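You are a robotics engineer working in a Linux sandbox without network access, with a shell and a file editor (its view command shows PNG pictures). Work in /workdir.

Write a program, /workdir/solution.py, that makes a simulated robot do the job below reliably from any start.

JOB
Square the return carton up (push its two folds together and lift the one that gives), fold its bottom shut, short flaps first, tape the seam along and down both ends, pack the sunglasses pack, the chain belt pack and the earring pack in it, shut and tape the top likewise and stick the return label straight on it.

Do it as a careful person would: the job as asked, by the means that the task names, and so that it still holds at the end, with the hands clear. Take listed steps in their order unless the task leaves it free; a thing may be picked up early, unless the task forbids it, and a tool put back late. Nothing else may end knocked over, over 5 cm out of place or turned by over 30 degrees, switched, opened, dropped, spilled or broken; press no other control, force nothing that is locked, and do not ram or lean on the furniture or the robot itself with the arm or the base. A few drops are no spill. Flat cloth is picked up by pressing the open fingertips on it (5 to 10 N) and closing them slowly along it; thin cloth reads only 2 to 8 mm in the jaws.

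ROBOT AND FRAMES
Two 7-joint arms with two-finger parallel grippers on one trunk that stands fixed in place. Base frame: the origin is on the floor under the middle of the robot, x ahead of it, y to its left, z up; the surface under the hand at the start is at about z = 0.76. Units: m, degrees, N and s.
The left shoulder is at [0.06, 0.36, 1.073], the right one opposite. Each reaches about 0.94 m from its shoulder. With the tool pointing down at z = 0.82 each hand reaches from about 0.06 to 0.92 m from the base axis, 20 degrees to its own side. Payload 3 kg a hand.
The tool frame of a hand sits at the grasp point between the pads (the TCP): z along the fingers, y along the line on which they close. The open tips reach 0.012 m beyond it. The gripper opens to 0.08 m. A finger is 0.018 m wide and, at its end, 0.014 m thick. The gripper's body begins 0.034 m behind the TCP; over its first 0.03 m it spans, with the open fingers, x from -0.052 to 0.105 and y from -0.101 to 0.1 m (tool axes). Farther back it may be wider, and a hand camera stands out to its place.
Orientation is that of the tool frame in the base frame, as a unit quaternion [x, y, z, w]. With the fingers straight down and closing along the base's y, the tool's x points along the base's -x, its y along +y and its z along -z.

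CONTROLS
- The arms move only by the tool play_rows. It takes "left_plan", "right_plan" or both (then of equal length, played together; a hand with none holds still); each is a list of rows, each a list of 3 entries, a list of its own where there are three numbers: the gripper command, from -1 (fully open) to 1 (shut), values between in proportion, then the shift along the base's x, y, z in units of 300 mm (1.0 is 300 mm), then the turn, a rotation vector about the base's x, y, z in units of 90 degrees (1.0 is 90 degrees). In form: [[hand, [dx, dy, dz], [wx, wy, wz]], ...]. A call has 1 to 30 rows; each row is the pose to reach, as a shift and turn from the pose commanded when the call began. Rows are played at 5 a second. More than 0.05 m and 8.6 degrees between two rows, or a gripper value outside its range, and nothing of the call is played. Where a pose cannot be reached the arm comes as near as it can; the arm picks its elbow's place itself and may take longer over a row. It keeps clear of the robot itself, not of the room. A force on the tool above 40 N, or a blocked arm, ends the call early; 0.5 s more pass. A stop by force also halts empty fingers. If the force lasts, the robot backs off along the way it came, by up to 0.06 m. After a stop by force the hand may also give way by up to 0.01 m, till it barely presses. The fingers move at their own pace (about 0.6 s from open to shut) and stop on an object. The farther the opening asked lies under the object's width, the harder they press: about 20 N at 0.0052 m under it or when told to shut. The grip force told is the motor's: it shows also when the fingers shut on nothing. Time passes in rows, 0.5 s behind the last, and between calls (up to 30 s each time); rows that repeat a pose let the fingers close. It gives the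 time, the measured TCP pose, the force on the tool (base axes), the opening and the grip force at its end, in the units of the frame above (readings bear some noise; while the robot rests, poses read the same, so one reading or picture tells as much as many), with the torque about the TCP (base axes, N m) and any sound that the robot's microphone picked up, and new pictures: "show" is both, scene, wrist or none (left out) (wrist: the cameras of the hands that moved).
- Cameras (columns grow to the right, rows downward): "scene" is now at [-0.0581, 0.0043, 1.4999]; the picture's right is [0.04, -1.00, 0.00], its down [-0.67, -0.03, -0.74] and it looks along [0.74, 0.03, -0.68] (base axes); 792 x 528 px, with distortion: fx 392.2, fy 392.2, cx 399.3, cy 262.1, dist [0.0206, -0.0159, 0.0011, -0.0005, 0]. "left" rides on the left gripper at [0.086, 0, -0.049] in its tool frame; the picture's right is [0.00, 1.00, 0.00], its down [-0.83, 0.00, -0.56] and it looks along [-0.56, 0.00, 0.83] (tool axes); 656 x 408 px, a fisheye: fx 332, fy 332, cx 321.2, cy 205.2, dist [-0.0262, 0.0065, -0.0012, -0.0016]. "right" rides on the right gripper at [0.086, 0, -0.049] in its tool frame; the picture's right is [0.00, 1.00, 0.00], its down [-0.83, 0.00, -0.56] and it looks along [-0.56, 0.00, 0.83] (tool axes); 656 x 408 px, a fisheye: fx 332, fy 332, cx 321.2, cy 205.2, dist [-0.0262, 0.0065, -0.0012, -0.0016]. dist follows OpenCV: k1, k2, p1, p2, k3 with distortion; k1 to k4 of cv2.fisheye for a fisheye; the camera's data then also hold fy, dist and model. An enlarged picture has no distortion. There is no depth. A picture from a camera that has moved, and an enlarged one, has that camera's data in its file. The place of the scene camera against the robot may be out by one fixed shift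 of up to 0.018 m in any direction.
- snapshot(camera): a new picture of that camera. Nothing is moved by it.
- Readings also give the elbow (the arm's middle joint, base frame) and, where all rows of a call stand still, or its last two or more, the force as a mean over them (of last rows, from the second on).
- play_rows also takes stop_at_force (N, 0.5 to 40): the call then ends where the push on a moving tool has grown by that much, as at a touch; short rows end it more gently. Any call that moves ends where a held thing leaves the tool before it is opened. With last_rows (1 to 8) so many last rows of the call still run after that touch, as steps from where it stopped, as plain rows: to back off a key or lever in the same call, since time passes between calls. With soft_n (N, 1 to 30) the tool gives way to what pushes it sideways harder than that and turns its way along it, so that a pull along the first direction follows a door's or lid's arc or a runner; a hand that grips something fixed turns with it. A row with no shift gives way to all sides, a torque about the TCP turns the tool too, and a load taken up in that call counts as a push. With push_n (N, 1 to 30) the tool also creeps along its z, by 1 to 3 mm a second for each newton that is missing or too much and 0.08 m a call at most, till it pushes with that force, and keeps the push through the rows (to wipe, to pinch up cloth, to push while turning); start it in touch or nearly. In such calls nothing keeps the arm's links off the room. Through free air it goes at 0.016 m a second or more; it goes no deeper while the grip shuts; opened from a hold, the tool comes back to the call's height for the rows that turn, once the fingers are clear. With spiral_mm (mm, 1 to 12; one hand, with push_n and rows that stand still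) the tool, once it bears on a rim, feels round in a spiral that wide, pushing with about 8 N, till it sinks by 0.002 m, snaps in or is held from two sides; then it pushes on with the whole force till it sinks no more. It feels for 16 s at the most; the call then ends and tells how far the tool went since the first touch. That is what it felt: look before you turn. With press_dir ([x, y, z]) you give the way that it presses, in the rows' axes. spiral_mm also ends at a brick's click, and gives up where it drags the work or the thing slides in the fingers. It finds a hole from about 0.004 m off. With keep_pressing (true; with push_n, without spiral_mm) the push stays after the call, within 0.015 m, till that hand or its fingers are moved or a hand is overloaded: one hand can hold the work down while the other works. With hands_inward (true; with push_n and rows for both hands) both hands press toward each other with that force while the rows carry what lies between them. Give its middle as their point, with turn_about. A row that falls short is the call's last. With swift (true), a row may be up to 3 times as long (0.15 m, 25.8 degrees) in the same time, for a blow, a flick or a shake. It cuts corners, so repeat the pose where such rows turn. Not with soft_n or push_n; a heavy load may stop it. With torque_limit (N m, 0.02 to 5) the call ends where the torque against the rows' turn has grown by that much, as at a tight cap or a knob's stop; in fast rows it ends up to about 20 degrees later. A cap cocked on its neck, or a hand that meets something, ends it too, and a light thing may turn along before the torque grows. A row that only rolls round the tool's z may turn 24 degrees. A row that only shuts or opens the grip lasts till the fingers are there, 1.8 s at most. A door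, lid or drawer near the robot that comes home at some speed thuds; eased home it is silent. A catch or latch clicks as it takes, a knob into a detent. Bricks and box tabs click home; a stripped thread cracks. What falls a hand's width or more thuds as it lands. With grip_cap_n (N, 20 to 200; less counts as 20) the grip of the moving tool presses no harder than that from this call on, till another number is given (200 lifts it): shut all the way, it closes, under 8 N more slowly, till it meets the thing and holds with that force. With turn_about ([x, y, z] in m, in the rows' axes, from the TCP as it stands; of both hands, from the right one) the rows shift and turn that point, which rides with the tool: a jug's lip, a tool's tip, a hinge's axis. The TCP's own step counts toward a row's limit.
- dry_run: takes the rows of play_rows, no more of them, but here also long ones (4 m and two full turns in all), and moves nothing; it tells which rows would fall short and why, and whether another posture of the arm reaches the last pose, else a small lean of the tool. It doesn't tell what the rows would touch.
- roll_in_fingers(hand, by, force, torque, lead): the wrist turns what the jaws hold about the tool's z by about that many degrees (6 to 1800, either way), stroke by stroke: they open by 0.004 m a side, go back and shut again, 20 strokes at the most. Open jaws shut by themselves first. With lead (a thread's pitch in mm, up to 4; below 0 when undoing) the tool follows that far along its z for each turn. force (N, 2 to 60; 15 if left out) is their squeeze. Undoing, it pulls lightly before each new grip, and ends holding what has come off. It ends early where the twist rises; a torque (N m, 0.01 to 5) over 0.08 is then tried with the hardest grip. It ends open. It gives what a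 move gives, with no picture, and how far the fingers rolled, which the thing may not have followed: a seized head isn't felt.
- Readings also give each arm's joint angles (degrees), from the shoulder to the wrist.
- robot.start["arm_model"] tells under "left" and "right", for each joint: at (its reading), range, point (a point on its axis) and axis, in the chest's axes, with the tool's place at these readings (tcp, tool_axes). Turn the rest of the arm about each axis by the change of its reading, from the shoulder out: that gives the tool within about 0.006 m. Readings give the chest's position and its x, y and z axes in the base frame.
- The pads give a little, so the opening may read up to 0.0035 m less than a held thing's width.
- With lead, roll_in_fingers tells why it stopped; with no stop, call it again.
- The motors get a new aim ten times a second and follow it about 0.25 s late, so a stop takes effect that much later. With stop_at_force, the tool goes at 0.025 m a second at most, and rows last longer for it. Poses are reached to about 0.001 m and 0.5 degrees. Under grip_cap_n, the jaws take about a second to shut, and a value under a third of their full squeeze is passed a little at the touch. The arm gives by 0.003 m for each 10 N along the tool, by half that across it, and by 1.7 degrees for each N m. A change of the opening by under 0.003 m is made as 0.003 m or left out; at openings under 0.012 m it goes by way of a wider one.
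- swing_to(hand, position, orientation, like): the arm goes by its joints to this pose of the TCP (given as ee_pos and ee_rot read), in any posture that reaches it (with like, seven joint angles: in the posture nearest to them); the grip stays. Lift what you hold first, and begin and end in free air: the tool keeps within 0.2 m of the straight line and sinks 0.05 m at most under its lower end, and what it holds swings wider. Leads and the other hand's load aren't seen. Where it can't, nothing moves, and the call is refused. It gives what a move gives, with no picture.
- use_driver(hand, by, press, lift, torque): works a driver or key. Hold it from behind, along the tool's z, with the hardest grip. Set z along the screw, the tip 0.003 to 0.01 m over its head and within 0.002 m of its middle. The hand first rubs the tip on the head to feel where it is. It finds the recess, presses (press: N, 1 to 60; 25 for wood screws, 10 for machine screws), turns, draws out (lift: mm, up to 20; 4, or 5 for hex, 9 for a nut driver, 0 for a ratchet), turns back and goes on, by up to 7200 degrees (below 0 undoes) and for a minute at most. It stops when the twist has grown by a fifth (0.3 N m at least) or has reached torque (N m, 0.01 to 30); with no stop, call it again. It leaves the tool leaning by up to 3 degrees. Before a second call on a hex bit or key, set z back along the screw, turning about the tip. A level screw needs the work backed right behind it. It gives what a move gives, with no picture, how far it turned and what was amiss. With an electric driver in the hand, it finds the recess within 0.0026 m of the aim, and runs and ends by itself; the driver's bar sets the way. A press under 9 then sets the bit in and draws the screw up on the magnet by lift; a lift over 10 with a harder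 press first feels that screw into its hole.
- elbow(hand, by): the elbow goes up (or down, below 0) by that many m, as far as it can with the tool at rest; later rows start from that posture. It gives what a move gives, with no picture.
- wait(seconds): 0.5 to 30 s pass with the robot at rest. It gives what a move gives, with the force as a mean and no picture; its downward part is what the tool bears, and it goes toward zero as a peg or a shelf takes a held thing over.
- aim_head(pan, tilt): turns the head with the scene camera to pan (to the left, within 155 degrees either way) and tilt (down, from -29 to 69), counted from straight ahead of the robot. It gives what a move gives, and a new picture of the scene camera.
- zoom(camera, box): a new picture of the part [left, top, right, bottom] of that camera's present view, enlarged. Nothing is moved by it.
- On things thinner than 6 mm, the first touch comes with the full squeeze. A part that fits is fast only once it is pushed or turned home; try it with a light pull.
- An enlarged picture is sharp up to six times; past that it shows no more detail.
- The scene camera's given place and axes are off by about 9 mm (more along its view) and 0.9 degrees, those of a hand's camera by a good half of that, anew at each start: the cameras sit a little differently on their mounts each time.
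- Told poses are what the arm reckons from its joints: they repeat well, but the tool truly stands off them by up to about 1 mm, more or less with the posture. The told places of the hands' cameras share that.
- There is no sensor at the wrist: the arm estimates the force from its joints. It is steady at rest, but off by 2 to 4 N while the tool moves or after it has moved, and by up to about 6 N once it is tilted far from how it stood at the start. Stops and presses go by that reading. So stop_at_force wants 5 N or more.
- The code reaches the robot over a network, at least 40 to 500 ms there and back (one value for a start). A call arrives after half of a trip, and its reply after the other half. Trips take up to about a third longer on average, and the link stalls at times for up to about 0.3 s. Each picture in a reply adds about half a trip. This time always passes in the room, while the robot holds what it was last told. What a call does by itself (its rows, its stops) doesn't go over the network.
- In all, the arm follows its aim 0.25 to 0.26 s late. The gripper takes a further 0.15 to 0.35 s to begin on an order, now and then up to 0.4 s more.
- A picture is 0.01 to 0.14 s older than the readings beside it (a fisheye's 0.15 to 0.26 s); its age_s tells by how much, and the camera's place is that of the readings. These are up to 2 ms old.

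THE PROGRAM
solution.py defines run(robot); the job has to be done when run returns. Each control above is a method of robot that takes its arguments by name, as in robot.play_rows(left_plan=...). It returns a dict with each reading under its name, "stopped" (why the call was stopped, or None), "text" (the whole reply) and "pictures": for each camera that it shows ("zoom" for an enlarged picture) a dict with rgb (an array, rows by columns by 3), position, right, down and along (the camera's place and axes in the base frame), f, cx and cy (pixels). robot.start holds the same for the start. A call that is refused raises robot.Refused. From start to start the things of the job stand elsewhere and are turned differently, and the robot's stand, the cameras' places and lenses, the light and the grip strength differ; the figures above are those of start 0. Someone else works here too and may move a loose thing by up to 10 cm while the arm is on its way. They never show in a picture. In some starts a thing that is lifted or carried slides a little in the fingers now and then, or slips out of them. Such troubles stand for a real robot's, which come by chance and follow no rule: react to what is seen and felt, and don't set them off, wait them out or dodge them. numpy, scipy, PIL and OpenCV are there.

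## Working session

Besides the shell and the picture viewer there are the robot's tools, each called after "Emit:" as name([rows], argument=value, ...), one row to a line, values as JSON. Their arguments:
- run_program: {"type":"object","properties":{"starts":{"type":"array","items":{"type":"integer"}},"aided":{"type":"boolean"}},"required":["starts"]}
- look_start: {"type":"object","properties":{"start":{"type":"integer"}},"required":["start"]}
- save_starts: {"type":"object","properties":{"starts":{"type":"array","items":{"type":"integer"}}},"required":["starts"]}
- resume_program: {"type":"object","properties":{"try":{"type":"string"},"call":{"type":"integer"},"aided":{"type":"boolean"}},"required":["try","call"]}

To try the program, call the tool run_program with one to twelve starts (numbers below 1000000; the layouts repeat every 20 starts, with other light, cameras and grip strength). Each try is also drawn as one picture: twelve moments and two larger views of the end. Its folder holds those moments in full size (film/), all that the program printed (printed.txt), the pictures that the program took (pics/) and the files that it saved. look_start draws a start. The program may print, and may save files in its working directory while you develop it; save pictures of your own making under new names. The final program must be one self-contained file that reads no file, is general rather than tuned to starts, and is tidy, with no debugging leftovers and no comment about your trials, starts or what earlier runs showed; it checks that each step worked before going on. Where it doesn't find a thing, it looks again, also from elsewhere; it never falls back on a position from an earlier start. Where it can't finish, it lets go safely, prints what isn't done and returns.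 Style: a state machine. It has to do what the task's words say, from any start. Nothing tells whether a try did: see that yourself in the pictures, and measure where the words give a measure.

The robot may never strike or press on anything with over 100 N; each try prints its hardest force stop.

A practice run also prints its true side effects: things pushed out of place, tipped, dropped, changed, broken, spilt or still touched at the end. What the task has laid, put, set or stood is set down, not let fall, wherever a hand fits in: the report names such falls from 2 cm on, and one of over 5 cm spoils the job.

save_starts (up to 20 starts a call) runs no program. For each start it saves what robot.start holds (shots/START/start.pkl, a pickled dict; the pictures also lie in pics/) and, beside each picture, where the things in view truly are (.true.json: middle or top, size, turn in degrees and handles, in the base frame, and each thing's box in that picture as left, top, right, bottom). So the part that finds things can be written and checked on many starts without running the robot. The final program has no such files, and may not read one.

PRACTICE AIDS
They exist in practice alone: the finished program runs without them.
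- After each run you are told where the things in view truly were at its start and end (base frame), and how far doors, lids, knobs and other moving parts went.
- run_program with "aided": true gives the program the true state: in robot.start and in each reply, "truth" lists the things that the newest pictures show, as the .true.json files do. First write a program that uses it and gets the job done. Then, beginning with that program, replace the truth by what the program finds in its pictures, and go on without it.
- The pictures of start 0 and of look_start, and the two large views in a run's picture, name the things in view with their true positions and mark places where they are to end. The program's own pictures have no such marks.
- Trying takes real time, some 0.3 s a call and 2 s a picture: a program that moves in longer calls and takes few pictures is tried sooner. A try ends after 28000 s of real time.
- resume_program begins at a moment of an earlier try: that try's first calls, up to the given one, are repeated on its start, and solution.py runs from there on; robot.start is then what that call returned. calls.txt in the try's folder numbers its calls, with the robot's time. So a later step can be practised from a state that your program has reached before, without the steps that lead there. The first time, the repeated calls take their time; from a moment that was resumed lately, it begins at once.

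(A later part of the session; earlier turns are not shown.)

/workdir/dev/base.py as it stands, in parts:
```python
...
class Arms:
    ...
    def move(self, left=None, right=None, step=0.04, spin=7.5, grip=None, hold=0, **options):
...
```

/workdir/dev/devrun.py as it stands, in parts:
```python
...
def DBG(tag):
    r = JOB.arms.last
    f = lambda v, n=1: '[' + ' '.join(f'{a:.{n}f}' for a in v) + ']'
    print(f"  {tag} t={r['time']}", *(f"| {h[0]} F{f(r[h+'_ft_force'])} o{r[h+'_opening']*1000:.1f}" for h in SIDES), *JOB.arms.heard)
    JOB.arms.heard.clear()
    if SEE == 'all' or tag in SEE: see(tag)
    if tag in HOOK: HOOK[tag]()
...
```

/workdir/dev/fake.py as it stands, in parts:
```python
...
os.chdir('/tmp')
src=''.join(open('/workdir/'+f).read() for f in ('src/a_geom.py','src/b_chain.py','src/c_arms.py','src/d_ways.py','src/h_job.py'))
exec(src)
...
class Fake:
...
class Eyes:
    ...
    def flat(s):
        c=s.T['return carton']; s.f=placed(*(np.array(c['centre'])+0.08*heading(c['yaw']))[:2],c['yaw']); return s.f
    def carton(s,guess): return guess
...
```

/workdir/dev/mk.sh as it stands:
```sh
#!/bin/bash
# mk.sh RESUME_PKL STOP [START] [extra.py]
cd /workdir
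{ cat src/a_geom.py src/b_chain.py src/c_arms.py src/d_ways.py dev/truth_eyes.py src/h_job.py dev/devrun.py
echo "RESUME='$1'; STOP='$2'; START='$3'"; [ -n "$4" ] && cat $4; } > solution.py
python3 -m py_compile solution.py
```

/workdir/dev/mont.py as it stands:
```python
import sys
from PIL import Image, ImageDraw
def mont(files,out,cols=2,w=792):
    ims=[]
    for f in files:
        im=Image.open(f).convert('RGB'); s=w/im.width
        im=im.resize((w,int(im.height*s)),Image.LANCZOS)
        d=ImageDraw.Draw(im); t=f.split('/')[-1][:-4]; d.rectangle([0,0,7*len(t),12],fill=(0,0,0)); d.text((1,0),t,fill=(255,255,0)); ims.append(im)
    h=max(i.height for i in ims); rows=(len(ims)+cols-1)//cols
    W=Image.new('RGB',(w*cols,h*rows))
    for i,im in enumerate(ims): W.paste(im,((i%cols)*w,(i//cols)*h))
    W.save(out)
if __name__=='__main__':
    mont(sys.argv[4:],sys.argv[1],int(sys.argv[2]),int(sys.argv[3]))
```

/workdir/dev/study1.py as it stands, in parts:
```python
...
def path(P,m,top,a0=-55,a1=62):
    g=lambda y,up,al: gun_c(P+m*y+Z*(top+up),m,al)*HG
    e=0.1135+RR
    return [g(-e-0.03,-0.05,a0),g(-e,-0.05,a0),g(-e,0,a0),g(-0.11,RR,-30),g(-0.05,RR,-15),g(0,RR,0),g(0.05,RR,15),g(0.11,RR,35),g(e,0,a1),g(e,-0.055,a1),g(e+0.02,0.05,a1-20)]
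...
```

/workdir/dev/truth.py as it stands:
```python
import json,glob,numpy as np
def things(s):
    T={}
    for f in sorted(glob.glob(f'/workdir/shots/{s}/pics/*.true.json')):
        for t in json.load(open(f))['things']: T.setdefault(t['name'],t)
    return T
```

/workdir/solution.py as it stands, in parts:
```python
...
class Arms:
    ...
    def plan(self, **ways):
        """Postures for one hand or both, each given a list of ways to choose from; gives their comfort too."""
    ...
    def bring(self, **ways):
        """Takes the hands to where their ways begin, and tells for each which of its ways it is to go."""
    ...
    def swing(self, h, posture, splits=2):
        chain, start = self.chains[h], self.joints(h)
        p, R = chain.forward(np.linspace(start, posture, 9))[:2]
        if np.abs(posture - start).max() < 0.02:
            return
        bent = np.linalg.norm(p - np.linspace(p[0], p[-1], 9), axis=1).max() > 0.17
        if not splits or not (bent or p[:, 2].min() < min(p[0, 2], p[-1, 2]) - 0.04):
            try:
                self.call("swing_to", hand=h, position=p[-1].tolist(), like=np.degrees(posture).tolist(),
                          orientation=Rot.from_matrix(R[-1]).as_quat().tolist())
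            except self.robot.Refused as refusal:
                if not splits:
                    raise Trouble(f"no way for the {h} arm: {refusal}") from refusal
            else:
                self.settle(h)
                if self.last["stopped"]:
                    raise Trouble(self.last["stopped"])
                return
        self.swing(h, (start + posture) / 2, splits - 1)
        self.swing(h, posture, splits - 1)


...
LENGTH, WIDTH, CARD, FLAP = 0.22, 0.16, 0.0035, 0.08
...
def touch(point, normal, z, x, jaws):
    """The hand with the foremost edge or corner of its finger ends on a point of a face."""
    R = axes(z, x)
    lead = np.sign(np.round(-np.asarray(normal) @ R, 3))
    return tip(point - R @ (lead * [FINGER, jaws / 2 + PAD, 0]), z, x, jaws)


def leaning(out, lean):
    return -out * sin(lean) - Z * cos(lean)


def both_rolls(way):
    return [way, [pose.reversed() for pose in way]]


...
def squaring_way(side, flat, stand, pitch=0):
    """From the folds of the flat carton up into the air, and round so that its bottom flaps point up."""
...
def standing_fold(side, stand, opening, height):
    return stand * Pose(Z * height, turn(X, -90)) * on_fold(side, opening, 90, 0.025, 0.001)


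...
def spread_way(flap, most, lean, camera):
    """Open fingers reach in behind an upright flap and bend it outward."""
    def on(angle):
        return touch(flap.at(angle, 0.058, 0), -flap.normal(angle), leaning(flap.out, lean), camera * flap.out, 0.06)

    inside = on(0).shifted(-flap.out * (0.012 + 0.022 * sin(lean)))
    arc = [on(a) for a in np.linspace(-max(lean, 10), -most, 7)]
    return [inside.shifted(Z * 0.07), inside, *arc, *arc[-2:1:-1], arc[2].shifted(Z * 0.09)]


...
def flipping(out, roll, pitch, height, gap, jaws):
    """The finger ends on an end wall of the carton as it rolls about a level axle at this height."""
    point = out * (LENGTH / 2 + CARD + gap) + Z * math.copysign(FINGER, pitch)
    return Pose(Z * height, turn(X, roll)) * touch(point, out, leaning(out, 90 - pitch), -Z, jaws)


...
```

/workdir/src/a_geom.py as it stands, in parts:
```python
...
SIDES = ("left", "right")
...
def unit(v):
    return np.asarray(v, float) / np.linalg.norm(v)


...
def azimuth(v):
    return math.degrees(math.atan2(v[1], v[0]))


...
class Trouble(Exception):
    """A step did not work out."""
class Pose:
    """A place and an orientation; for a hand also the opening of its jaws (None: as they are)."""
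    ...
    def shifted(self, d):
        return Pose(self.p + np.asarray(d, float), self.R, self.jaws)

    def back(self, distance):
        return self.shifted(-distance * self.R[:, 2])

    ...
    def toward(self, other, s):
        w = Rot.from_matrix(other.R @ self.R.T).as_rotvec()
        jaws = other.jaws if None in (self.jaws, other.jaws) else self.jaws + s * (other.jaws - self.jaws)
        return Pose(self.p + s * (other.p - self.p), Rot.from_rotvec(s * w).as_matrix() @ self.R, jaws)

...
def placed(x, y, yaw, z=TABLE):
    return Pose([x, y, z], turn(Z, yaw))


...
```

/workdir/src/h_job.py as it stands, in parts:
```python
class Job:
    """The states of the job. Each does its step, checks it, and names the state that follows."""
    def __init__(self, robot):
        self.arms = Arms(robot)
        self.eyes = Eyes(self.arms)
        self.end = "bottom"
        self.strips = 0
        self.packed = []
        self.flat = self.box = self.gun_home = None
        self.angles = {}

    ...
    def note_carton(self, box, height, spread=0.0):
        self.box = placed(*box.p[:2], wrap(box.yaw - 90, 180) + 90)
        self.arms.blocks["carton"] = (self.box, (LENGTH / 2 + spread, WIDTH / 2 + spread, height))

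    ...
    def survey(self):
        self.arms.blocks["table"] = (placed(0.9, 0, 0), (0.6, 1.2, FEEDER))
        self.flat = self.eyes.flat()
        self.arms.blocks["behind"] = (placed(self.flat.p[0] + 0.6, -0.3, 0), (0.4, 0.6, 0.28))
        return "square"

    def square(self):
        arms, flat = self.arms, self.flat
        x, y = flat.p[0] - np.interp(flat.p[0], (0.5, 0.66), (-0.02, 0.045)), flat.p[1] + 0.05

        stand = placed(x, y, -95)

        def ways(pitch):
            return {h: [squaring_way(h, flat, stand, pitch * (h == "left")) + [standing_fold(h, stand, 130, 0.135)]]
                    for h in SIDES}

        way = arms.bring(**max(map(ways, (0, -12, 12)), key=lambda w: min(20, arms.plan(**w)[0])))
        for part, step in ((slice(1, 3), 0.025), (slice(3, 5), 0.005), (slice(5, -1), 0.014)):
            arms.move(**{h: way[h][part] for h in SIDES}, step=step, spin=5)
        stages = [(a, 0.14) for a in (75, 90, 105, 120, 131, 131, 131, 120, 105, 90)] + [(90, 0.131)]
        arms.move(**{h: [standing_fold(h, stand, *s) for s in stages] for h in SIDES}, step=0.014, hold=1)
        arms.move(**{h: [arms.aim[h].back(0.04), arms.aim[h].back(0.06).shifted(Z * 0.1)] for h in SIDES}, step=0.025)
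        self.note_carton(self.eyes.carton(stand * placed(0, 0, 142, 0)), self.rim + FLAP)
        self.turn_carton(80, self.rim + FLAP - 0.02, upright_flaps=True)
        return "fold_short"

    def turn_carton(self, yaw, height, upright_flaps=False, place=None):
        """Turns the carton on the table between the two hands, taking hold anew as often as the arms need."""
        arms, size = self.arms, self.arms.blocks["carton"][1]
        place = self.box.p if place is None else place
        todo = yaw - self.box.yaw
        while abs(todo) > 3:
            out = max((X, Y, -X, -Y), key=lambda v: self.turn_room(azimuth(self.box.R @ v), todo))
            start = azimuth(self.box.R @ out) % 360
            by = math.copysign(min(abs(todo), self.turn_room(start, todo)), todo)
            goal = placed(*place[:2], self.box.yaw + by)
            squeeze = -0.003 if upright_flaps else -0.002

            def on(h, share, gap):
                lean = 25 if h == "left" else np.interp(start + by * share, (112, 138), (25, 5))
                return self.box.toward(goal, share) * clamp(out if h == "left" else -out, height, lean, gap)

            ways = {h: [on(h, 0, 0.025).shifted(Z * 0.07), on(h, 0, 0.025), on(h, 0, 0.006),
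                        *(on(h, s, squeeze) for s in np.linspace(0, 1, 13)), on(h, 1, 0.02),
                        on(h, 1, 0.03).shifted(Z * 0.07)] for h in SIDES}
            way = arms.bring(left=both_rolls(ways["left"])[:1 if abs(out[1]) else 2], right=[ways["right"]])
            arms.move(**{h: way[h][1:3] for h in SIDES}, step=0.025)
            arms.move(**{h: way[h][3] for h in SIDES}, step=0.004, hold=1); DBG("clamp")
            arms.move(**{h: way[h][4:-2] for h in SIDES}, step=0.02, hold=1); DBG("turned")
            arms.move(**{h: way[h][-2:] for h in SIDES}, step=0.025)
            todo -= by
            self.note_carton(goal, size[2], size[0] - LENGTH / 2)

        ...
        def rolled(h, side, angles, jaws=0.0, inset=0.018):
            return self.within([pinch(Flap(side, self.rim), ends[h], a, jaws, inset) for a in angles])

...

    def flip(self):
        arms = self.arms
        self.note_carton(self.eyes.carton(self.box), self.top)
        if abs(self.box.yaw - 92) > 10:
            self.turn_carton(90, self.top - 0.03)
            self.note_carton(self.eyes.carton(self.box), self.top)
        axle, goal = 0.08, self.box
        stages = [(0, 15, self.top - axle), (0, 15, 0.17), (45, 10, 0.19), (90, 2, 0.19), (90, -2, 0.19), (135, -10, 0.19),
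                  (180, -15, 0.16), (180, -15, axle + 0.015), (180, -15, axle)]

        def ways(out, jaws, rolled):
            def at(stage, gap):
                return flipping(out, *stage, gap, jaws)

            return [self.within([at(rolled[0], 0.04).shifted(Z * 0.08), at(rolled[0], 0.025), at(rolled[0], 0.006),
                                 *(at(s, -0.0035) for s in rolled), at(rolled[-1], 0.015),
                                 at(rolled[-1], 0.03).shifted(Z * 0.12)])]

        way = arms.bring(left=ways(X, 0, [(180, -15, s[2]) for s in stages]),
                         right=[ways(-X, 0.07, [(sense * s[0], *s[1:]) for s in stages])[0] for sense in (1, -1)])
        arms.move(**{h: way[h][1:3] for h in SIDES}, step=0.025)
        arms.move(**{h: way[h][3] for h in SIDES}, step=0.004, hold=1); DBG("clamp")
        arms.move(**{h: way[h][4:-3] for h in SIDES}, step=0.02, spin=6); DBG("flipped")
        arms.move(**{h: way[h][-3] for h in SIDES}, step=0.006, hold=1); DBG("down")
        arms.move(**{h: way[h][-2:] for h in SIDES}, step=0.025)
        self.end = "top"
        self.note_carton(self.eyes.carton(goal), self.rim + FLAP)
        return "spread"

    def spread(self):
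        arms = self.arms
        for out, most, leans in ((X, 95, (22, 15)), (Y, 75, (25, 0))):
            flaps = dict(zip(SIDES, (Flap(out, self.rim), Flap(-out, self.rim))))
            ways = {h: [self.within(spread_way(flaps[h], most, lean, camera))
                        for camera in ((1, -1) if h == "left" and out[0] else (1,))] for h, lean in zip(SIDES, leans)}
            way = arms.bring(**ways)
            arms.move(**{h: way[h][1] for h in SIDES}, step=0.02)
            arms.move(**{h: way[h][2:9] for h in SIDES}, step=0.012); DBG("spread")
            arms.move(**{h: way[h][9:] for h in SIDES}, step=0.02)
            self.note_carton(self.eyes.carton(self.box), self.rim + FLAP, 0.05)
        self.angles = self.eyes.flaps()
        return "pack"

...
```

```bash
cd /workdir; python3 - <<'E'
p='src/h_job.py'; s=open(p).read()
a=s.index("    def flip(self):"); b=s.index("        arms.move(**{h: way[h][1:3] for h in SIDES}, step=0.025)", a)
s=s[:a]+'''    def flip(self):
        arms = self.arms
        self.note_carton(self.eyes.carton(self.box), self.top)
        axle, goal = 0.08, placed(*self.place, 77)
        stages = [(0, 0, 15, self.top - axle), (0, 0, 15, 0.17), (0.4, 45, 10, 0.19), (0.6, 90, 2, 0.19), (0.6, 90, -2, 0.19),
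                  (0.8, 135, -10, 0.19), (1, 184, -15, 0.16), (1, 184, -15, axle + 0.015), (1, 182, -15, axle)]

        def ways(out, jaws, rolled):
            def at(stage, gap):
                return self.box.toward(goal, stage[0]) * flipping(out, *stage[1:], gap, jaws)

            return [at(rolled[0], 0.04).shifted(Z * 0.08), at(rolled[0], 0.025), at(rolled[0], 0.006),
                    *(at(s, -0.0035) for s in rolled), at(rolled[-1], 0.015), at(rolled[-1], 0.03).shifted(Z * 0.12)]

        way = arms.bring(left=[ways(X, 0, [(s[0], 180, -15, s[3]) for s in stages])],
                         right=[ways(-X, 0.07, [(s[0], sense * s[1], *s[2:]) for s in stages]) for sense in (1, -1)])
'''+s[b:]
s=s.replace('''        x, y = flat.p[0] - np.interp(flat.p[0], (0.5, 0.66), (-0.02, 0.045)), flat.p[1] + 0.05

        stand = placed(x, y, -95)
''','''        self.place = flat.p[0] - np.interp(flat.p[0], (0.5, 0.66), (-0.02, 0.045)), flat.p[1] + 0.05
        stand = placed(*self.place, -95)
''')
s=s.replace("self.flat = self.box = self.gun_home = None","self.flat = self.place = self.box = self.gun_home = None")
s=s.replace("(Y, 75, (25, 0))","(Y, 75, (25, 10))")
open(p,'w').write(s)
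E
export OMP_NUM_THREADS=1; python3 dev/fake.py 2>&1 | cut -c1-150
```

```text
 0 t=839 n=343 cpu=15  sunglasses left 24;chain belt left 42;earring left 29;
 1 t=856 n=350 cpu=16 tapet 11r6 | tapet 11r6 sunglasses right 35;chain belt left 40;earring left 36;
 2 t=865 n=355 cpu=15  sunglasses left 23;chain belt left 37;earring left 32;
 3 t=840 n=352 cpu=17 squareb 10l6 | tapeb 6l6 | tapeb 7lJ | tapet 11rJ sunglasses right 38;chain belt right 37;earring right 36;
 4 t=857 n=356 cpu=15 tapeb 8lJ sunglasses right 30;chain belt right 33;earring right 33;
 5 t=822 n=336 cpu=16 squareb 10l6 | tapeb 8l6 sunglasses left 35;chain belt right 40;earring right 35;
 6 t=851 n=354 cpu=15 tapeb 7l6 | tapeb 5lJ | tapet 12l6 sunglasses right 30;chain belt left 36;earring right 37;
 7 t=860 n=355 cpu=18  sunglasses left 23;chain belt left 38;earring left 31;
 8 t=806 n=335 cpu=14 tapeb 7l6 | tapeb 8lb | fold_longt 11l6 | tapet 8lb | tapet 10l6 sunglasses right 42;chain belt right 37;earring right 43;
 9 t=880 n=363 cpu=16  sunglasses left 31;chain belt left 47;earring right 34;
10 t=843 n=349 cpu=15  sunglasses left 22;chain belt right 40;earring right 35;
11 t=851 n=350 cpu=15 tapet 11l6 sunglasses right 31;chain belt left 34;earring right 39;
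12 t=854 n=352 cpu=17 tapeb 6rb | tapeb 6rb sunglasses left 25;chain belt left 46;earring left 30;
13 t=877 n=362 cpu=17 tapet 8r6 sunglasses right 32;chain belt left 33;earring right 42;
14 t=853 n=351 cpu=17 tapeb 6rb | tapeb 6rb sunglasses left 23;chain belt left 43;earring left 30;
15 t=834 n=339 cpu=14 tapeb -5rb | tapeb -5rb sunglasses left 27;chain belt left 43;earring left 33;
16 t=885 n=366 cpu=15  sunglasses right 35;chain belt left 40;earring left 30;
17 t=839 n=345 cpu=16  sunglasses right 29;chain belt right 48;earring right 35;
18 t=839 n=343 cpu=14 tapet 11l6 sunglasses right 35;chain belt right 30;earring right 35;
19 t=827 n=342 cpu=14  sunglasses right 28;chain belt right 51;earring right 38;
```

```bash
cd /workdir; cat > /tmp/x.py <<'E'
SEE=('flipped','spread','in','released','pack','both','taped')
def exp(self):
    self.place = (0.56, -0.199); return 'flip'
Job.exp = exp
E
dev/mk.sh /workdir/runs/033_start4/state_160.pkl label exp /tmp/x.py
```

```text
(no output)
```

Emit:
resume_program(try="runs/033_start4", call=160, aided=true)

```text
start 4: the program ran to its end; ended at 444 s after 29 calls; force stops 0; side effects: none; picture: runs/038_start4/film.png
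truly, at the start (base frame, m): return carton middle [0.576, -0.169, 0.762], turned -93.0 degrees; sunglasses pack middle [0.717, 0.073, 0.78], turned -89.0 degrees; return carton inside top [0.531, -0.167, 0.843], turned -93.0 degrees; chain belt pack middle [0.533, 0.075, 0.778], turned 137.0 degrees; earring pack middle [0.537, 0.192, 0.774], turned -92.0 degrees; return label middle [0.673, 0.253, 0.835], turned -119.0 degrees; return carton back wall middle [0.567, -0.329, 0.771], turned to 178.0 degrees (shut 90.0, open 0.0); return carton back top flap middle [0.659, -0.334, 0.771], turned to 0.0 degrees (shut 90.0, open 0.0); return carton back bottom flap middle [0.476, -0.324, 0.771], turned to 0.0 degrees (shut 90.0, open 0.0); return carton right bottom flap middle [0.478, -0.354, 0.765], turned to -0.0 degrees (shut 90.0, open 0.0); return carton front top flap middle [0.667, -0.174, 0.762], turned to 0.0 degrees (shut 90.0, open 0.0); return carton left wall middle [0.577, -0.139, 0.768], turned to 2.0 degrees (shut 90.0, open 0.0); blue tape gun middle [0.654, -0.563, 0.789], turned 19.0 degrees; return carton front bottom flap middle [0.484, -0.164, 0.762], turned to 0.0 degrees (shut 90.0, open 0.0); return carton left top flap middle [0.664, -0.144, 0.768], turned to 0.0 degrees (shut 90.0, open 0.0); return carton left bottom flap middle [0.49, -0.135, 0.768], turned to 0.0 degrees (shut 90.0, open 0.0)
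truly, at the end (base frame, m): return carton middle [0.484, -0.177, 0.812], turned 76.0 degrees; sunglasses pack middle [0.717, 0.073, 0.78], turned -89.0 degrees; return carton inside top [0.563, -0.196, 0.768], turned 76.0 degrees; chain belt pack middle [0.533, 0.075, 0.778], turned 137.0 degrees; earring pack middle [0.537, 0.192, 0.774], turned -92.0 degrees; return label middle [0.673, 0.253, 0.835], turned -119.0 degrees; return carton front top flap middle [0.485, -0.177, 0.904], turned to 1.3 degrees (shut 90.0, open 0.0); return carton back top flap middle [0.643, -0.216, 0.904], turned to 0.1 degrees (shut 90.0, open 0.0); return carton left top flap middle [0.529, -0.334, 0.887], turned to -47.7 degrees (shut 90.0, open 0.0); return carton right top flap middle [0.597, -0.058, 0.886], turned to -48.2 degrees (shut 90.0, open 0.0); return carton right wall middle [0.59, -0.088, 0.812], turned to 89.8 degrees (shut 90.0, open 0.0); return carton left wall middle [0.536, -0.305, 0.812], turned to 89.8 degrees (shut 90.0, open 0.0); return carton back wall middle [0.643, -0.216, 0.812], turned to 90.2 degrees (shut 90.0, open 0.0); return carton front bottom flap middle [0.523, -0.186, 0.762], turned to 90.1 degrees (shut 90.0, open 0.0); return carton right bottom flap middle [0.581, -0.127, 0.766], turned to 89.9 degrees (shut 90.0, open 0.0); return carton left bottom flap middle [0.546, -0.265, 0.766], turned to 89.9 degrees (shut 90.0, open 0.0)
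truly, parts that move: return carton back wall turns from 90 (shut) to 0 (open) degrees: 178 at the start, 90.2 to 178 on the way, 90.2 at the end; return carton back top flap turns from 90 (shut) to 0 (open) degrees: 0 at the start, 0 to 0.1 on the way, 0.1 at the end; return carton back bottom flap turns from 90 (shut) to 0 (open) degrees: 0 at the start, 0 to 90.2 on the way, 90.1 at the end; return carton right bottom flap turns from 90 (shut) to 0 (open) degrees: -0 at the start, -0 to 89.9 on the way, 89.9 at the end; return carton front top flap turns from 90 (shut) to 0 (open) degrees: 0 at the start, 0 to 1.4 on the way, 1.3 at the end; return carton left wall turns from 90 (shut) to 0 (open) degrees: 2 at the start, 2 to 89.9 on the way, 89.8 at the end; return carton front bottom flap turns from 90 (shut) to 0 (open) degrees: 0 at the start, 0 to 90.2 on the way, 90.1 at the end; return carton left top flap turns from 90 (shut) to 0 (open) degrees: 0 at the start, -90.9 to 1.4 on the way, -47.7 at the end
== exp call 160 t=378.8 rt=1
== flip call 160 t=378.8 rt=1
    carton [ 0.565 -0.194  0.891] 112.0 90 off [4. 4.] 0.0 BW=90 Bb=90 Bt=0 Fb=90 Ft=1 LW=90 Lb=90 Lt=-0 RW=90 Rb=90 Rt=-0
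  clamp t=396.5 | l F[-1.9 8.6 2.8] o0.0 | r F[1.4 -7.1 0.3] o70.1
  flipped t=406.8 | l F[2.8 8.8 3.4] o0.0 | r F[-3.3 -7.7 4.3] o70.3
      front [45. 62. 63.] yaw -36 tilt 82 Bb=90 Fb=90 LW=90 Lb=90 Rb=90
  down t=409.5 | l F[0.9 9.7 0.8] o0.0 | r F[-1.6 -7.7 0.6] o70.3
    carton [ 0.563 -0.198  0.812] 76.0 90 off [3. 1.] -1.0 BW=90 Bb=90 Bt=0 Fb=90 Ft=1 LW=90 Lb=90 Lt=1 RW=90 Rb=90 Rt=-0
== spread call 174 t=411.6 rt=49
  spread t=429.1 | l F[-0.2 3.6 2.2] o59.9 | r F[-1.3 -0.7 4.4] o60.1
      front [ 1. 82. 52.] yaw 0 tilt 90 Bb=90 Fb=90 LW=90 Lb=90 Lt=-91 Rb=90 Rt=-91
    carton [ 0.563 -0.197  0.812] 76.0 90 off [0. 1.] 0.0 BW=90 Bb=90 Bt=0 Fb=90 Ft=1 LW=90 Lb=90 Lt=-48 RW=90 Rb=90 Rt=-48
Traceback (most recent call last):
  File "solution.py", line 901, in f
    r = getattr(self.r, k)(**kw)
Refused: it found no way there; nothing moved

The above exception was the direct cause of the following exception:

Traceback (most recent call last):
  File "solution.py", line 380, in swing
    self.swing(h, posture, splits - 1)
    ~~~~~~~~~~^^^^^^^^^^^^^^^^^^^^^^^^
  File "solution.py", line 380, in swing
    self.swing(h, posture, splits - 1)
    ~~~~~~~~~~^^^^^^^^^^^^^^^^^^^^^^^^
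  File "solution.py", line 373, in swing
    raise Trouble(f"no way for the {h} arm: {refusal}") from refusal
<run_path>.Trouble: no way for the right arm: it found no way there; nothing moved
  failed t=443.0 | l F[-0.4 0.5 1.0] o59.9 | r F[-0.2 0.7 0.8] o60.1
```

```bash
cd /workdir; python3 - <<'E'
p='src/c_arms.py'; s=open(p).read()
s=s.replace('''            except self.robot.Refused as refusal:
                if not splits:
                    raise Trouble(f"no way for the {h} arm: {refusal}") from refusal
''','''            except self.robot.Refused:
                if not splits:
                    self.move(**{h: [Pose(*pose) for pose in zip(p[2::2], R[2::2])]}, step=0.03)
                    return
''')
open(p,'w').write(s)
p='src/d_ways.py'; s=open(p).read()
s=s.replace("return [inside.shifted(Z * 0.07), inside, *arc,","return [inside.shifted(Z * 0.07 + flap.out * 0.05), inside.shifted(Z * 0.05), inside, *arc,")
open(p,'w').write(s)
p='src/h_job.py'; s=open(p).read()
s=s.replace('''            arms.move(**{h: way[h][1] for h in SIDES}, step=0.02)
            arms.move(**{h: way[h][2:9] for h in SIDES}, step=0.012); DBG("spread")
            arms.move(**{h: way[h][9:] for h in SIDES}, step=0.02)''','''            arms.move(**{h: way[h][1:3] for h in SIDES}, step=0.02)
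            arms.move(**{h: way[h][3:10] for h in SIDES}, step=0.012); DBG("spread")
            arms.move(**{h: way[h][10:] for h in SIDES}, step=0.02)''')
s=s.replace("(1, 184, -15, 0.16), (1, 184, -15, axle + 0.015), (1, 182, -15, axle)","(1, 189, -15, 0.16), (1, 189, -15, axle + 0.015), (1, 187, -15, axle)")
open(p,'w').write(s)
E
dev/mk.sh /workdir/runs/033_start4/state_160.pkl label exp /tmp/x.py
```

```text
(no output)
```

Emit:
resume_program(try="runs/033_start4", call=160, aided=true)

```text
start 4: the program ran to its end; ended at 694 s after 143 calls; force stops 1, the hardest at 40 N; side effects: return carton back top is still touched; return carton front top is still touched; picture: runs/039_start4/film.png
truly, at the start (base frame, m): return carton middle [0.576, -0.169, 0.762], turned -93.0 degrees; sunglasses pack middle [0.717, 0.073, 0.78], turned -89.0 degrees; return carton inside top [0.531, -0.167, 0.843], turned -93.0 degrees; chain belt pack middle [0.533, 0.075, 0.778], turned 137.0 degrees; earring pack middle [0.537, 0.192, 0.774], turned -92.0 degrees; return label middle [0.673, 0.253, 0.835], turned -119.0 degrees; return carton back wall middle [0.567, -0.329, 0.771], turned to 178.0 degrees (shut 90.0, open 0.0); return carton back top flap middle [0.659, -0.334, 0.771], turned to 0.0 degrees (shut 90.0, open 0.0); return carton back bottom flap middle [0.476, -0.324, 0.771], turned to 0.0 degrees (shut 90.0, open 0.0); return carton right bottom flap middle [0.478, -0.354, 0.765], turned to -0.0 degrees (shut 90.0, open 0.0); return carton front top flap middle [0.667, -0.174, 0.762], turned to 0.0 degrees (shut 90.0, open 0.0); return carton left wall middle [0.577, -0.139, 0.768], turned to 2.0 degrees (shut 90.0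, open 0.0); blue tape gun middle [0.654, -0.563, 0.789], turned 19.0 degrees; return carton front bottom flap middle [0.484, -0.164, 0.762], turned to 0.0 degrees (shut 90.0, open 0.0); return carton left top flap middle [0.664, -0.144, 0.768], turned to 0.0 degrees (shut 90.0, open 0.0); return carton left bottom flap middle [0.49, -0.135, 0.768], turned to 0.0 degrees (shut 90.0, open 0.0)
truly, at the end (base frame, m): return carton middle [0.51, -0.214, 0.812], turned 111.0 degrees; sunglasses pack middle [0.615, -0.252, 0.787], turned 112.0 degrees; chain belt pack middle [0.561, -0.114, 0.785], turned -70.0 degrees; return label middle [0.673, 0.253, 0.835], turned -119.0 degrees; return carton right top flap middle [0.56, -0.118, 0.862], turned to 85.7 degrees (shut 90.0, open 0.0); return carton back top flap middle [0.64, -0.163, 0.896], turned to 35.1 degrees (shut 90.0, open 0.0); return carton left top flap middle [0.612, -0.251, 0.862], turned to 85.8 degrees (shut 90.0, open 0.0); return carton front top flap middle [0.532, -0.206, 0.896], turned to 35.5 degrees (shut 90.0, open 0.0); return carton left wall middle [0.627, -0.288, 0.812], turned to 89.8 degrees (shut 90.0, open 0.0); return carton right wall middle [0.545, -0.08, 0.812], turned to 89.8 degrees (shut 90.0, open 0.0); return carton back wall middle [0.662, -0.154, 0.812], turned to 90.2 degrees (shut 90.0, open 0.0); return carton left bottom flap middle [0.612, -0.251, 0.765], turned to 89.7 degrees (shut 90.0, open 0.0); return carton right bottom flap middle [0.56, -0.118, 0.765], turned to 89.7 degrees (shut 90.0, open 0.0); return carton back bottom flap middle [0.624, -0.169, 0.762], turned to 90.0 degrees (shut 90.0, open 0.0); return carton front bottom flap middle [0.548, -0.199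, 0.762], turned to 90.0 degrees (shut 90.0, open 0.0); blue tape gun middle [0.658, -0.563, 0.789], turned 19.0 degrees
truly, parts that move: return carton back wall turns from 90 (shut) to 0 (open) degrees: 178 at the start, 90.2 to 178 on the way, 90.2 at the end; return carton back top flap turns from 90 (shut) to 0 (open) degrees: 0 at the start, -71.8 to 57 on the way, 35.1 at the end; return carton back bottom flap turns from 90 (shut) to 0 (open) degrees: 0 at the start, 0 to 90.2 on the way, 90 at the end; return carton right bottom flap turns from 90 (shut) to 0 (open) degrees: -0 at the start, -0 to 89.9 on the way, 89.7 at the end; return carton front top flap turns from 90 (shut) to 0 (open) degrees: 0 at the start, -67 to 58.1 on the way, 35.5 at the end; return carton left wall turns from 90 (shut) to 0 (open) degrees: 2 at the start, 2 to 89.8 on the way, 89.8 at the end; return carton front bottom flap turns from 90 (shut) to 0 (open) degrees: 0 at the start, 0 to 90.2 on the way, 90 at the end; return carton left top flap turns from 90 (shut) to 0 (open) degrees: 0 at the start, -90.5 to 89.2 on the way, 85.8 at the end
Bt=-37 Fb=90 Ft=-34 LW=90 Lb=90 Lt=-48 Rb=90 Rt=-48
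    carton [ 0.557 -0.198  0.812] 76.0 90 off [0. 0.] 0.0 BW=90 Bb=90 Bt=-37 Fb=90 Ft=-34 LW=90 Lb=90 Lt=-48 RW=90 Rb=90 Rt=-48
== pack call 237 t=539.2 rt=203
pack earring right 39
  pack t=559.8 | l F[-0.5 1.5 0.2] o65.7 | r F[0.6 -0.1 -0.3] o50.4
      front [-0. 82. 52.] yaw 0 tilt 90 Bb=90 Bt=-37 Fb=90 Ft=-34 Rb=90 Rt=-48
  in t=577.0 | l F[-0.8 1.2 0.2] o65.7 | r F[-0.4 0.7 -0.4] o50.4
      front [-0. 82. 52.] yaw 0 tilt 90 Bb=90 Bt=-37 Fb=90 Ft=-34 LW=90 Lb=90 Lt=-48 Rb=90 Rt=-48
  released t=580.1 | l F[-0.6 1.2 0.2] o65.7 | r F[-0.5 0.5 -0.3] o62.1
      front [-0. 82. 52.] yaw 0 tilt 90 Bb=90 Bt=-37 Fb=90 Ft=-34 LW=90 Lb=90 Lt=-48 Rb=90 Rt=-48
    carton [ 0.557 -0.198  0.812] 76.0 90 off [0. 0.] 0.0 BW=90 Bb=90 Bt=-37 Fb=90 Ft=-34 LW=90 Lb=90 Lt=-48 RW=90 Rb=90 Rt=-48
== fold_short call 259 t=583.9 rt=261
    carton [ 0.557 -0.198  0.812] 76.0 90 off [0. 0.] 0.0 BW=90 Bb=90 Bt=-37 Fb=90 Ft=-34 LW=90 Lb=90 Lt=52 RW=90 Rb=90 Rt=49
== fold_long call 267 t=604.8 rt=286
  held t=627.6 | l F[-1.7 1.2 2.0] o3.4 | r F[-0.6 1.0 3.7] o73.5
  first t=632.7 | l F[0.3 0.5 1.7] o3.8 | r F[-0.6 0.4 2.4] o73.6
  second t=655.3 | l F[-1.6 4.8 -1.3] o3.8 | r F[0.0 -2.9 0.1] o3.6
  both t=658.1 | l F[2.2 1.3 0.6] o3.4 | r F[-3.6 -1.4 -2.5] o3.4
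      front [ 1. 82. 55.] yaw 0 tilt 90 Bb=90 Bt=34 Fb=90 Ft=35 LW=90 Lb=90 Lt=86 Rb=90 Rt=86
    carton [ 0.555 -0.196  0.812] 76.0 90 off [-2.  1.] 0.0 BW=90 Bb=90 Bt=29 Fb=90 Ft=30 LW=90 Lb=90 Lt=85 RW=90 Rb=90 Rt=85
  clamp t=676.6 | l F[0.1 3.2 -1.1] o70.5 | r F[-1.8 -4.4 0.0] o70.5
  turned t=680.1 | l F[-1.7 3.6 1.3] o70.5 | r F[0.6 -3.3 0.6] o70.5
== tape call 297 t=681.8 rt=407
    carton [ 0.586 -0.184  0.812] 111.0 90 off [31. 12.] -1.0 BW=90 Bb=90 Bt=28 Fb=90 Ft=25 LW=90 Lb=90 Lt=84 RW=90 Rb=90 Rt=85
Traceback (most recent call last):
  File "solution.py", line 941, in run
    try: state = getattr(job, state)()
                 ~~~~~~~~~~~~~~~~~~~^^
  File "solution.py", line 736, in tape
    arms.move(left=way[2:], step=0.008, hold=2); DBG("straddle")
    ~~~~~~~~~^^^^^^^^^^^^^^^^^^^^^^^^^^^^^^^^^^
  File "solution.py", line 261, in move
    raise Trouble(self.last["stopped"] or f"the {short[0]} hand fell short")
<run_path>.Trouble: stopped in row 10 (left hand): the force on the tool passed its limit at 40 N (the readings are from after the stop); the commanded pose is now the measured one
  failed t=694.0 | l F[1.8 0.9 8.0] o49.7 | r F[-0.5 -0.7 0.4] o70.5
```

```bash
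cd /workdir; head -32 runs/039_start4/printed.txt | cut -c1-170; python3 dev/mont.py /tmp/m.png 3 520 $(ls runs/039_start4/see_*.png | grep -v -e _pack -e released); ls runs/039_start4/*.pkl
```

```text
== exp call 160 t=378.8 rt=0
== flip call 160 t=378.8 rt=0
    carton [ 0.565 -0.194  0.891] 112.0 90 off [4. 4.] 0.0 BW=90 Bb=90 Bt=0 Fb=90 Ft=1 LW=90 Lb=90 Lt=-0 RW=90 Rb=90 Rt=-0
  clamp t=396.6 | l F[-2.4 8.6 2.7] o0.0 | r F[1.5 -7.5 0.8] o69.9
  flipped t=407.0 | l F[1.5 8.0 4.0] o0.0 | r F[-3.1 -8.7 3.6] o70.3
      front [45. 63. 65.] yaw -36 tilt 84 Bb=90 Fb=90 LW=90 Lb=90 Rb=90
  down t=409.7 | l F[0.3 9.6 2.9] o0.0 | r F[-1.0 -6.8 4.2] o70.3
    carton [ 0.564 -0.199  0.812] 76.0 90 off [4. 0.] -1.0 BW=90 Bb=90 Bt=0 Fb=90 Ft=1 LW=90 Lb=90 Lt=1 RW=90 Rb=90 Rt=-0
== spread call 174 t=411.8 rt=46
  spread t=431.1 | l F[-0.7 3.2 2.3] o60.1 | r F[-2.1 -1.3 3.5] o60.1
      front [-1. 83. 52.] yaw 0 tilt 90 Bb=90 Fb=90 LW=90 Lb=90 Lt=-90 Rb=90 Rt=-91
    carton [ 0.563 -0.2    0.812] 76.0 90 off [-1. -1.] 0.0 BW=90 Bb=90 Bt=0 Fb=90 Ft=1 LW=90 Lb=90 Lt=-48 RW=90 Rb=90 Rt=-48
  spread t=455.7 | l F[2.4 1.0 5.9] o59.9 | r F[-0.4 1.9 4.9] o59.8
      front [ 0. 87. 52.] yaw 0 tilt 90 Bb=90 Bt=-72 Fb=90 Ft=-67 LW=90 Lb=90 Lt=-48 Rb=90 Rt=-48
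    carton [ 0.557 -0.198  0.812] 76.0 90 off [-6.  2.] 0.0 BW=90 Bb=90 Bt=-37 Fb=90 Ft=-34 LW=90 Lb=90 Lt=-48 RW=90 Rb=90 Rt=-48
== pack call 196 t=459.4 rt=96
pack sunglasses right 30
  pack t=475.4 | l F[0.2 1.6 -1.3] o59.9 | r F[-2.3 -2.1 4.3] o53.6
      front [-0. 82. 52.] yaw 0 tilt 90 Bb=90 Bt=-37 Fb=90 Ft=-34 Lb=90 Rb=90 Rt=-48
  in t=492.6 | l F[-0.5 3.2 -1.1] o59.9 | r F[0.6 1.0 3.3] o53.6
      front [-0. 82. 52.] yaw 0 tilt 90 Bb=90 Bt=-37 Fb=90 Ft=-34 LW=90 Lb=90 Lt=-48 Rb=90 Rt=-48
  released t=495.5 | l F[-0.5 3.2 -1.2] o59.9 | r F[0.2 1.1 1.6] o64.5
      front [-0. 82. 52.] yaw 0 tilt 90 Bb=90 Bt=-37 Fb=90 Ft=-34 LW=90 Lb=90 Lt=-48 Rb=90 Rt=-48
    carton [ 0.557 -0.198  0.812] 76.0 90 off [0. 0.] 0.0 BW=90 Bb=90 Bt=-37 Fb=90 Ft=-34 LW=90 Lb=90 Lt=-48 RW=90 Rb=90 Rt=-48
== pack call 217 t=499.4 rt=149
pack chain belt left 32
  pack t=514.8 | l F[-1.9 2.4 0.7] o54.9 | r F[-0.5 1.1 -0.6] o64.5
      front [-0. 82. 52.] yaw 0 tilt 90 Bb=90 Bt=-37 Fb=90 Ft=-34 Lb=90 Lt=-48 Rb=90 Rt=-48
  in t=532.2 | l F[1.1 1.1 -1.2] o54.7 | r F[-0.2 2.0 -1.1] o64.5
      front [-0. 82. 52.] yaw 0 tilt 90 Bb=90 Bt=-37 Fb=90 Ft=-34 LW=90 Lb=90 Lt=-48 Rb=90 Rt=-48
  released t=535.3 | l F[1.4 0.8 0.0] o65.7 | r F[-0.2 2.0 -1.1] o64.5
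      front [-0. 82. 52.] yaw 0 tilt 90 Bb=90 Bt=-37 Fb=90 Ft=-34 LW=90 Lb=90 Lt=-48 Rb=90 Rt=-48
runs/039_start4/state_160.pkl
runs/039_start4/state_174.pkl
runs/039_start4/state_196.pkl
runs/039_start4/state_217.pkl
runs/039_start4/state_237.pkl
runs/039_start4/state_259.pkl
runs/039_start4/state_267.pkl
runs/039_start4/state_297.pkl
```

View /tmp/m.png

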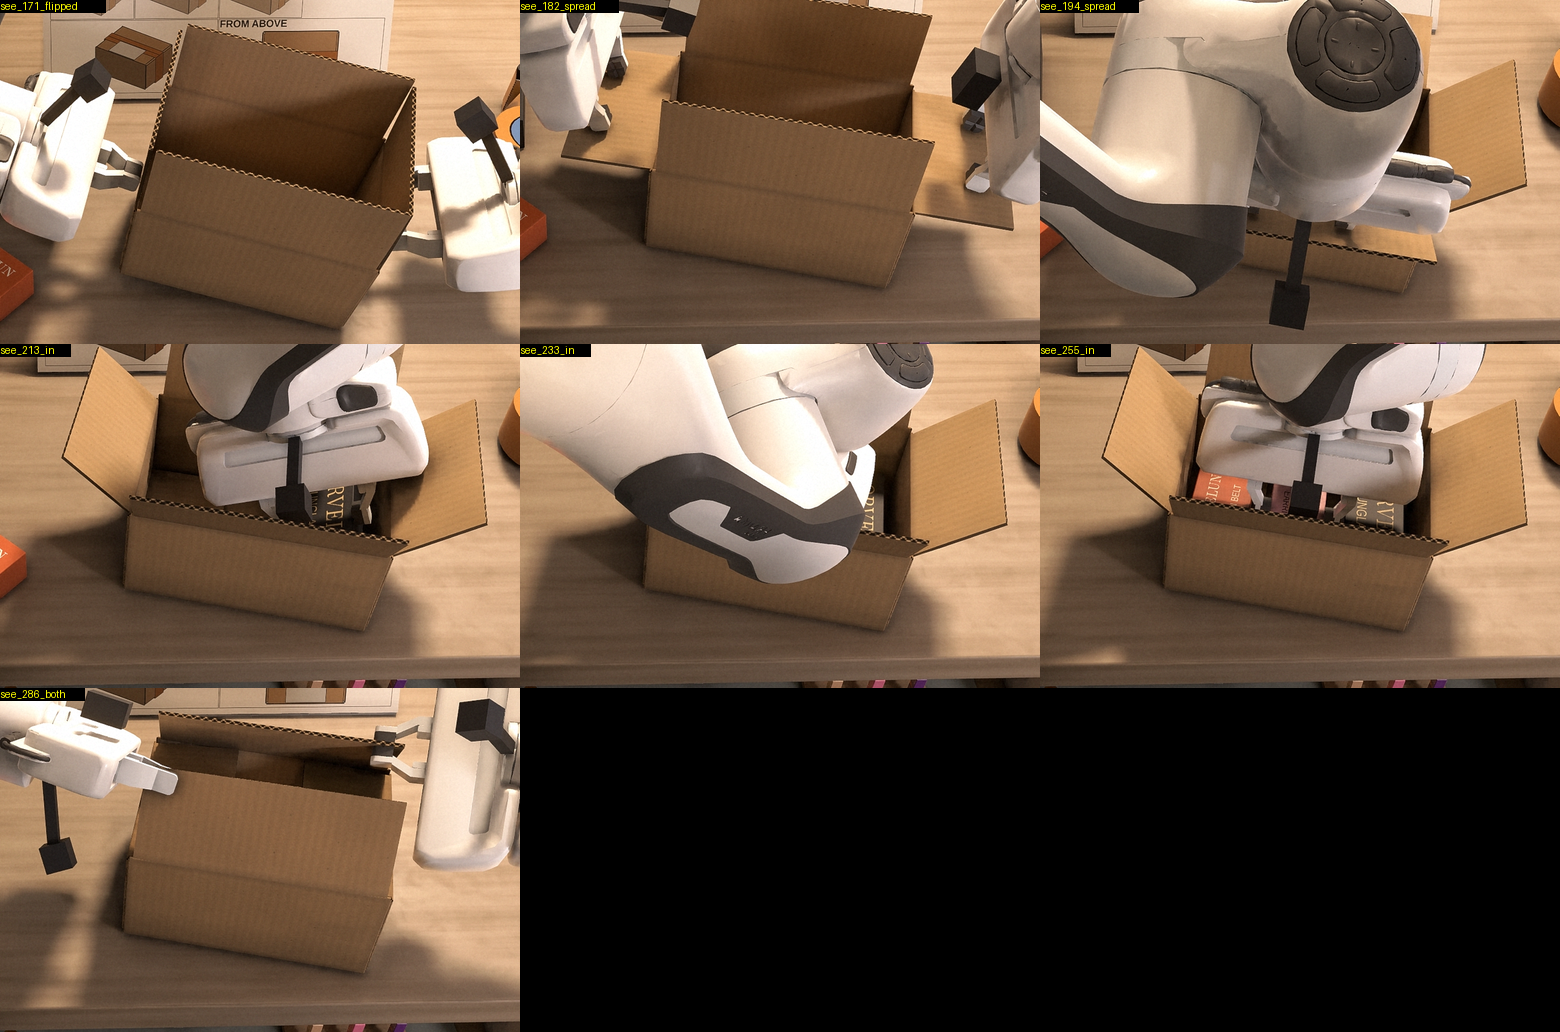

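```bash
cd /workdir; ls runs/039_start4/film runs/039_start4/pics | tail -20; python3 -c "
from PIL import Image
im=Image.open('runs/039_start4/film.png'); print(im.size); w,h=im.size; im.crop((0,int(h*0.58),w,h)).save('/tmp/m.png')"
```

```text
281_scene.json
281_scene.png
282_scene.json
282_scene.png
291_zoom.json
291_zoom.png
300_zoom.json
300_zoom.png
302_zoom.json
302_zoom.png
304_scene.json
304_scene.png
312_scene.json
312_scene.png
332_zoom.json
332_zoom.png
335_scene.json
335_scene.png
344_scene.json
344_scene.png
(1280, 1000)
```

View /tmp/m.png

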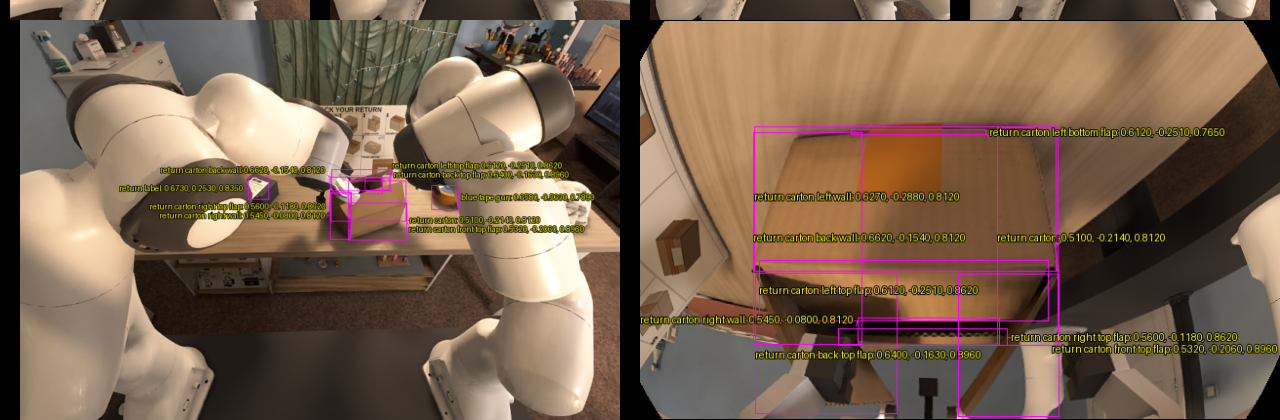

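```bash
cd /workdir; cat >> src/d_ways.py <<'E'


def corner_grip(corner, height, lean, gap):
    """Open fingers on the two walls that meet in a corner (given by the signs of its x and y)."""
    out = unit(corner)
    point = corner * [LENGTH / 2 + CARD, WIDTH / 2 + CARD, 0] + out * (gap - 0.025) + Z * height
    return touch(point, out, leaning(out, lean), out, 0.05)
E
cat > dev/study15.py <<'E'
import sys; sys.path.insert(0,'/workdir/dev')
from fake import *
import fake
def one(n):
    fake.N=n; R=Fake(n); job=Job(R); job.survey(); A=job.arms; flat=job.flat
    x, y = flat.p[0] - np.interp(flat.p[0], (0.5, 0.66), (-0.02, 0.045)), flat.p[1] + 0.05
    o=[]
    for yaw,end in ((-95,-95),(-95,-75),(-95,-65),(-80,-65)):
        stand=placed(x,y,yaw)
        def ways(pitch):
            return {h: [squaring_way(h, flat, stand, pitch * (h == "left")) + [standing_fold(h, stand, 130, 0.135),standing_fold(h, stand, 90, 0.14),standing_fold(h, placed(x,y,end), 90, 0.13),standing_fold(h, placed(x,y,end), 90, 0.13).back(0.05)]] for h in SIDES}
        o.append(f'{max(-99,max(A.plan(**ways(p))[0] for p in (0,-12,12))):3.0f}')
    o.append('| low')
    for hgt in (0.15,0.08):
        o.append(f"{max(-99,A.plan(**{h:[[placed(x,y,p)*flipping(out,180,-15,hgt,0,0.07) for p in (77,95,112)]] for h,out in zip(SIDES,(X,-X))})[0]):3.0f}")
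    o.append('| corner')
    for top in (0.1865,0.111):
      for c,p0,p1 in ((X-Y,112,187),(X+Y,7,112),(X-Y,112,177),(X+Y,17,112)):
        def on(h,p):
            az=p+azimuth(c)
            lean = 20 if h == "left" else np.interp(az, (112, 138), (20, 0))
            return placed(x,y,p)*corner_grip(c if h=='left' else -c, top-0.025, lean, 0)
        w={h:[on(h,p) for p in np.linspace(p0,p1,5)] for h in SIDES}
        o.append(f"{max(-99,A.plan(left=both_rolls(w['left']),right=both_rolls(w['right']))[0]):3.0f}")
      o.append('/')
    return f'{n:2d} {x:.2f} {y:.2f} '+' '.join(o)
import multiprocessing as mp
with mp.Pool(2) as p:
    for l in p.imap(one,range(20)): print(l,flush=True)
E
export OMP_NUM_THREADS=1; python3 dev/study15.py
```

```text
 0 0.64 -0.12  30  30  16  16 | low  40  38 | corner  25  14  24  25 /  23  15  23  20 /
 1 0.59 -0.11  30  30  30  30 | low  35  35 | corner  27  23  27  24 /  21  18  21  19 /
 2 0.60 -0.15  30  30  29  29 | low  34  34 | corner  25  23  25  23 /  22  19  23  21 /
 3 0.50 -0.17  10  10  10  10 | low  20  22 | corner  17   8  17  11 /  22  12  22  14 /
 4 0.56 -0.20  30  30  30  29 | low  25  26 | corner  28  19  28  23 /  22  20  23  22 /
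 5 0.54 -0.15  29  29  21  20 | low  27  28 | corner  27  16  27  18 /  22  17  22  19 /
 6 0.55 -0.23  28  27  17  17 | low  20  21 | corner  28  15  29  19 /  23  18  23  22 /
 7 0.59 -0.17  30  30  23  22 | low  31  30 | corner  26  23  26  23 /  23  19  23  21 /
 8 0.53 -0.26  28  25  15  15 | low  14  15 | corner  23  12  28  17 /  23  14  23  19 /
 9 0.56 -0.17  27  27  20  19 | low  28  29 | corner  28  19  28  23 /  21  19  22  20 /
10 0.63 -0.16  30  30  12  11 | low  35  36 | corner  27  -4  26  25 /  23  -5  23  19 /
11 0.58 -0.22  30  30  28  27 | low  25  25 | corner  26  16  26  26 /  24  16  25  20 /
12 0.63 -0.10  30  30  25  25 | low  42  38 | corner  25  22  25  23 /  22  18  22  20 /
13 0.57 -0.14  30  30  29  29 | low  31  31 | corner  27  23  27  24 /  21  18  21  20 /
14 0.64 -0.10  30  30  22  22 | low  41  38 | corner  25  21  25  24 /  23  18  22  21 /
15 0.61 -0.13  30  30  30  30 | low  36  36 | corner  26  22  26  23 /  22  19  22  20 /
16 0.56 -0.21  30  30  23  23 | low  23  24 | corner  28  18  28  18 /  22  20  23  22 /
17 0.60 -0.23  25  25  15  15 | low  28  28 | corner  27 -99  27  23 /  23 -99  23  18 /
18 0.58 -0.20  30  30  29  30 | low  27  28 | corner  26  22  26  24 /  23  18  24  22 /
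19 0.58 -0.26  30  30  20  20 | low  23  23 | corner  28 -99  28  22 /  24 -99  24  19 /
```

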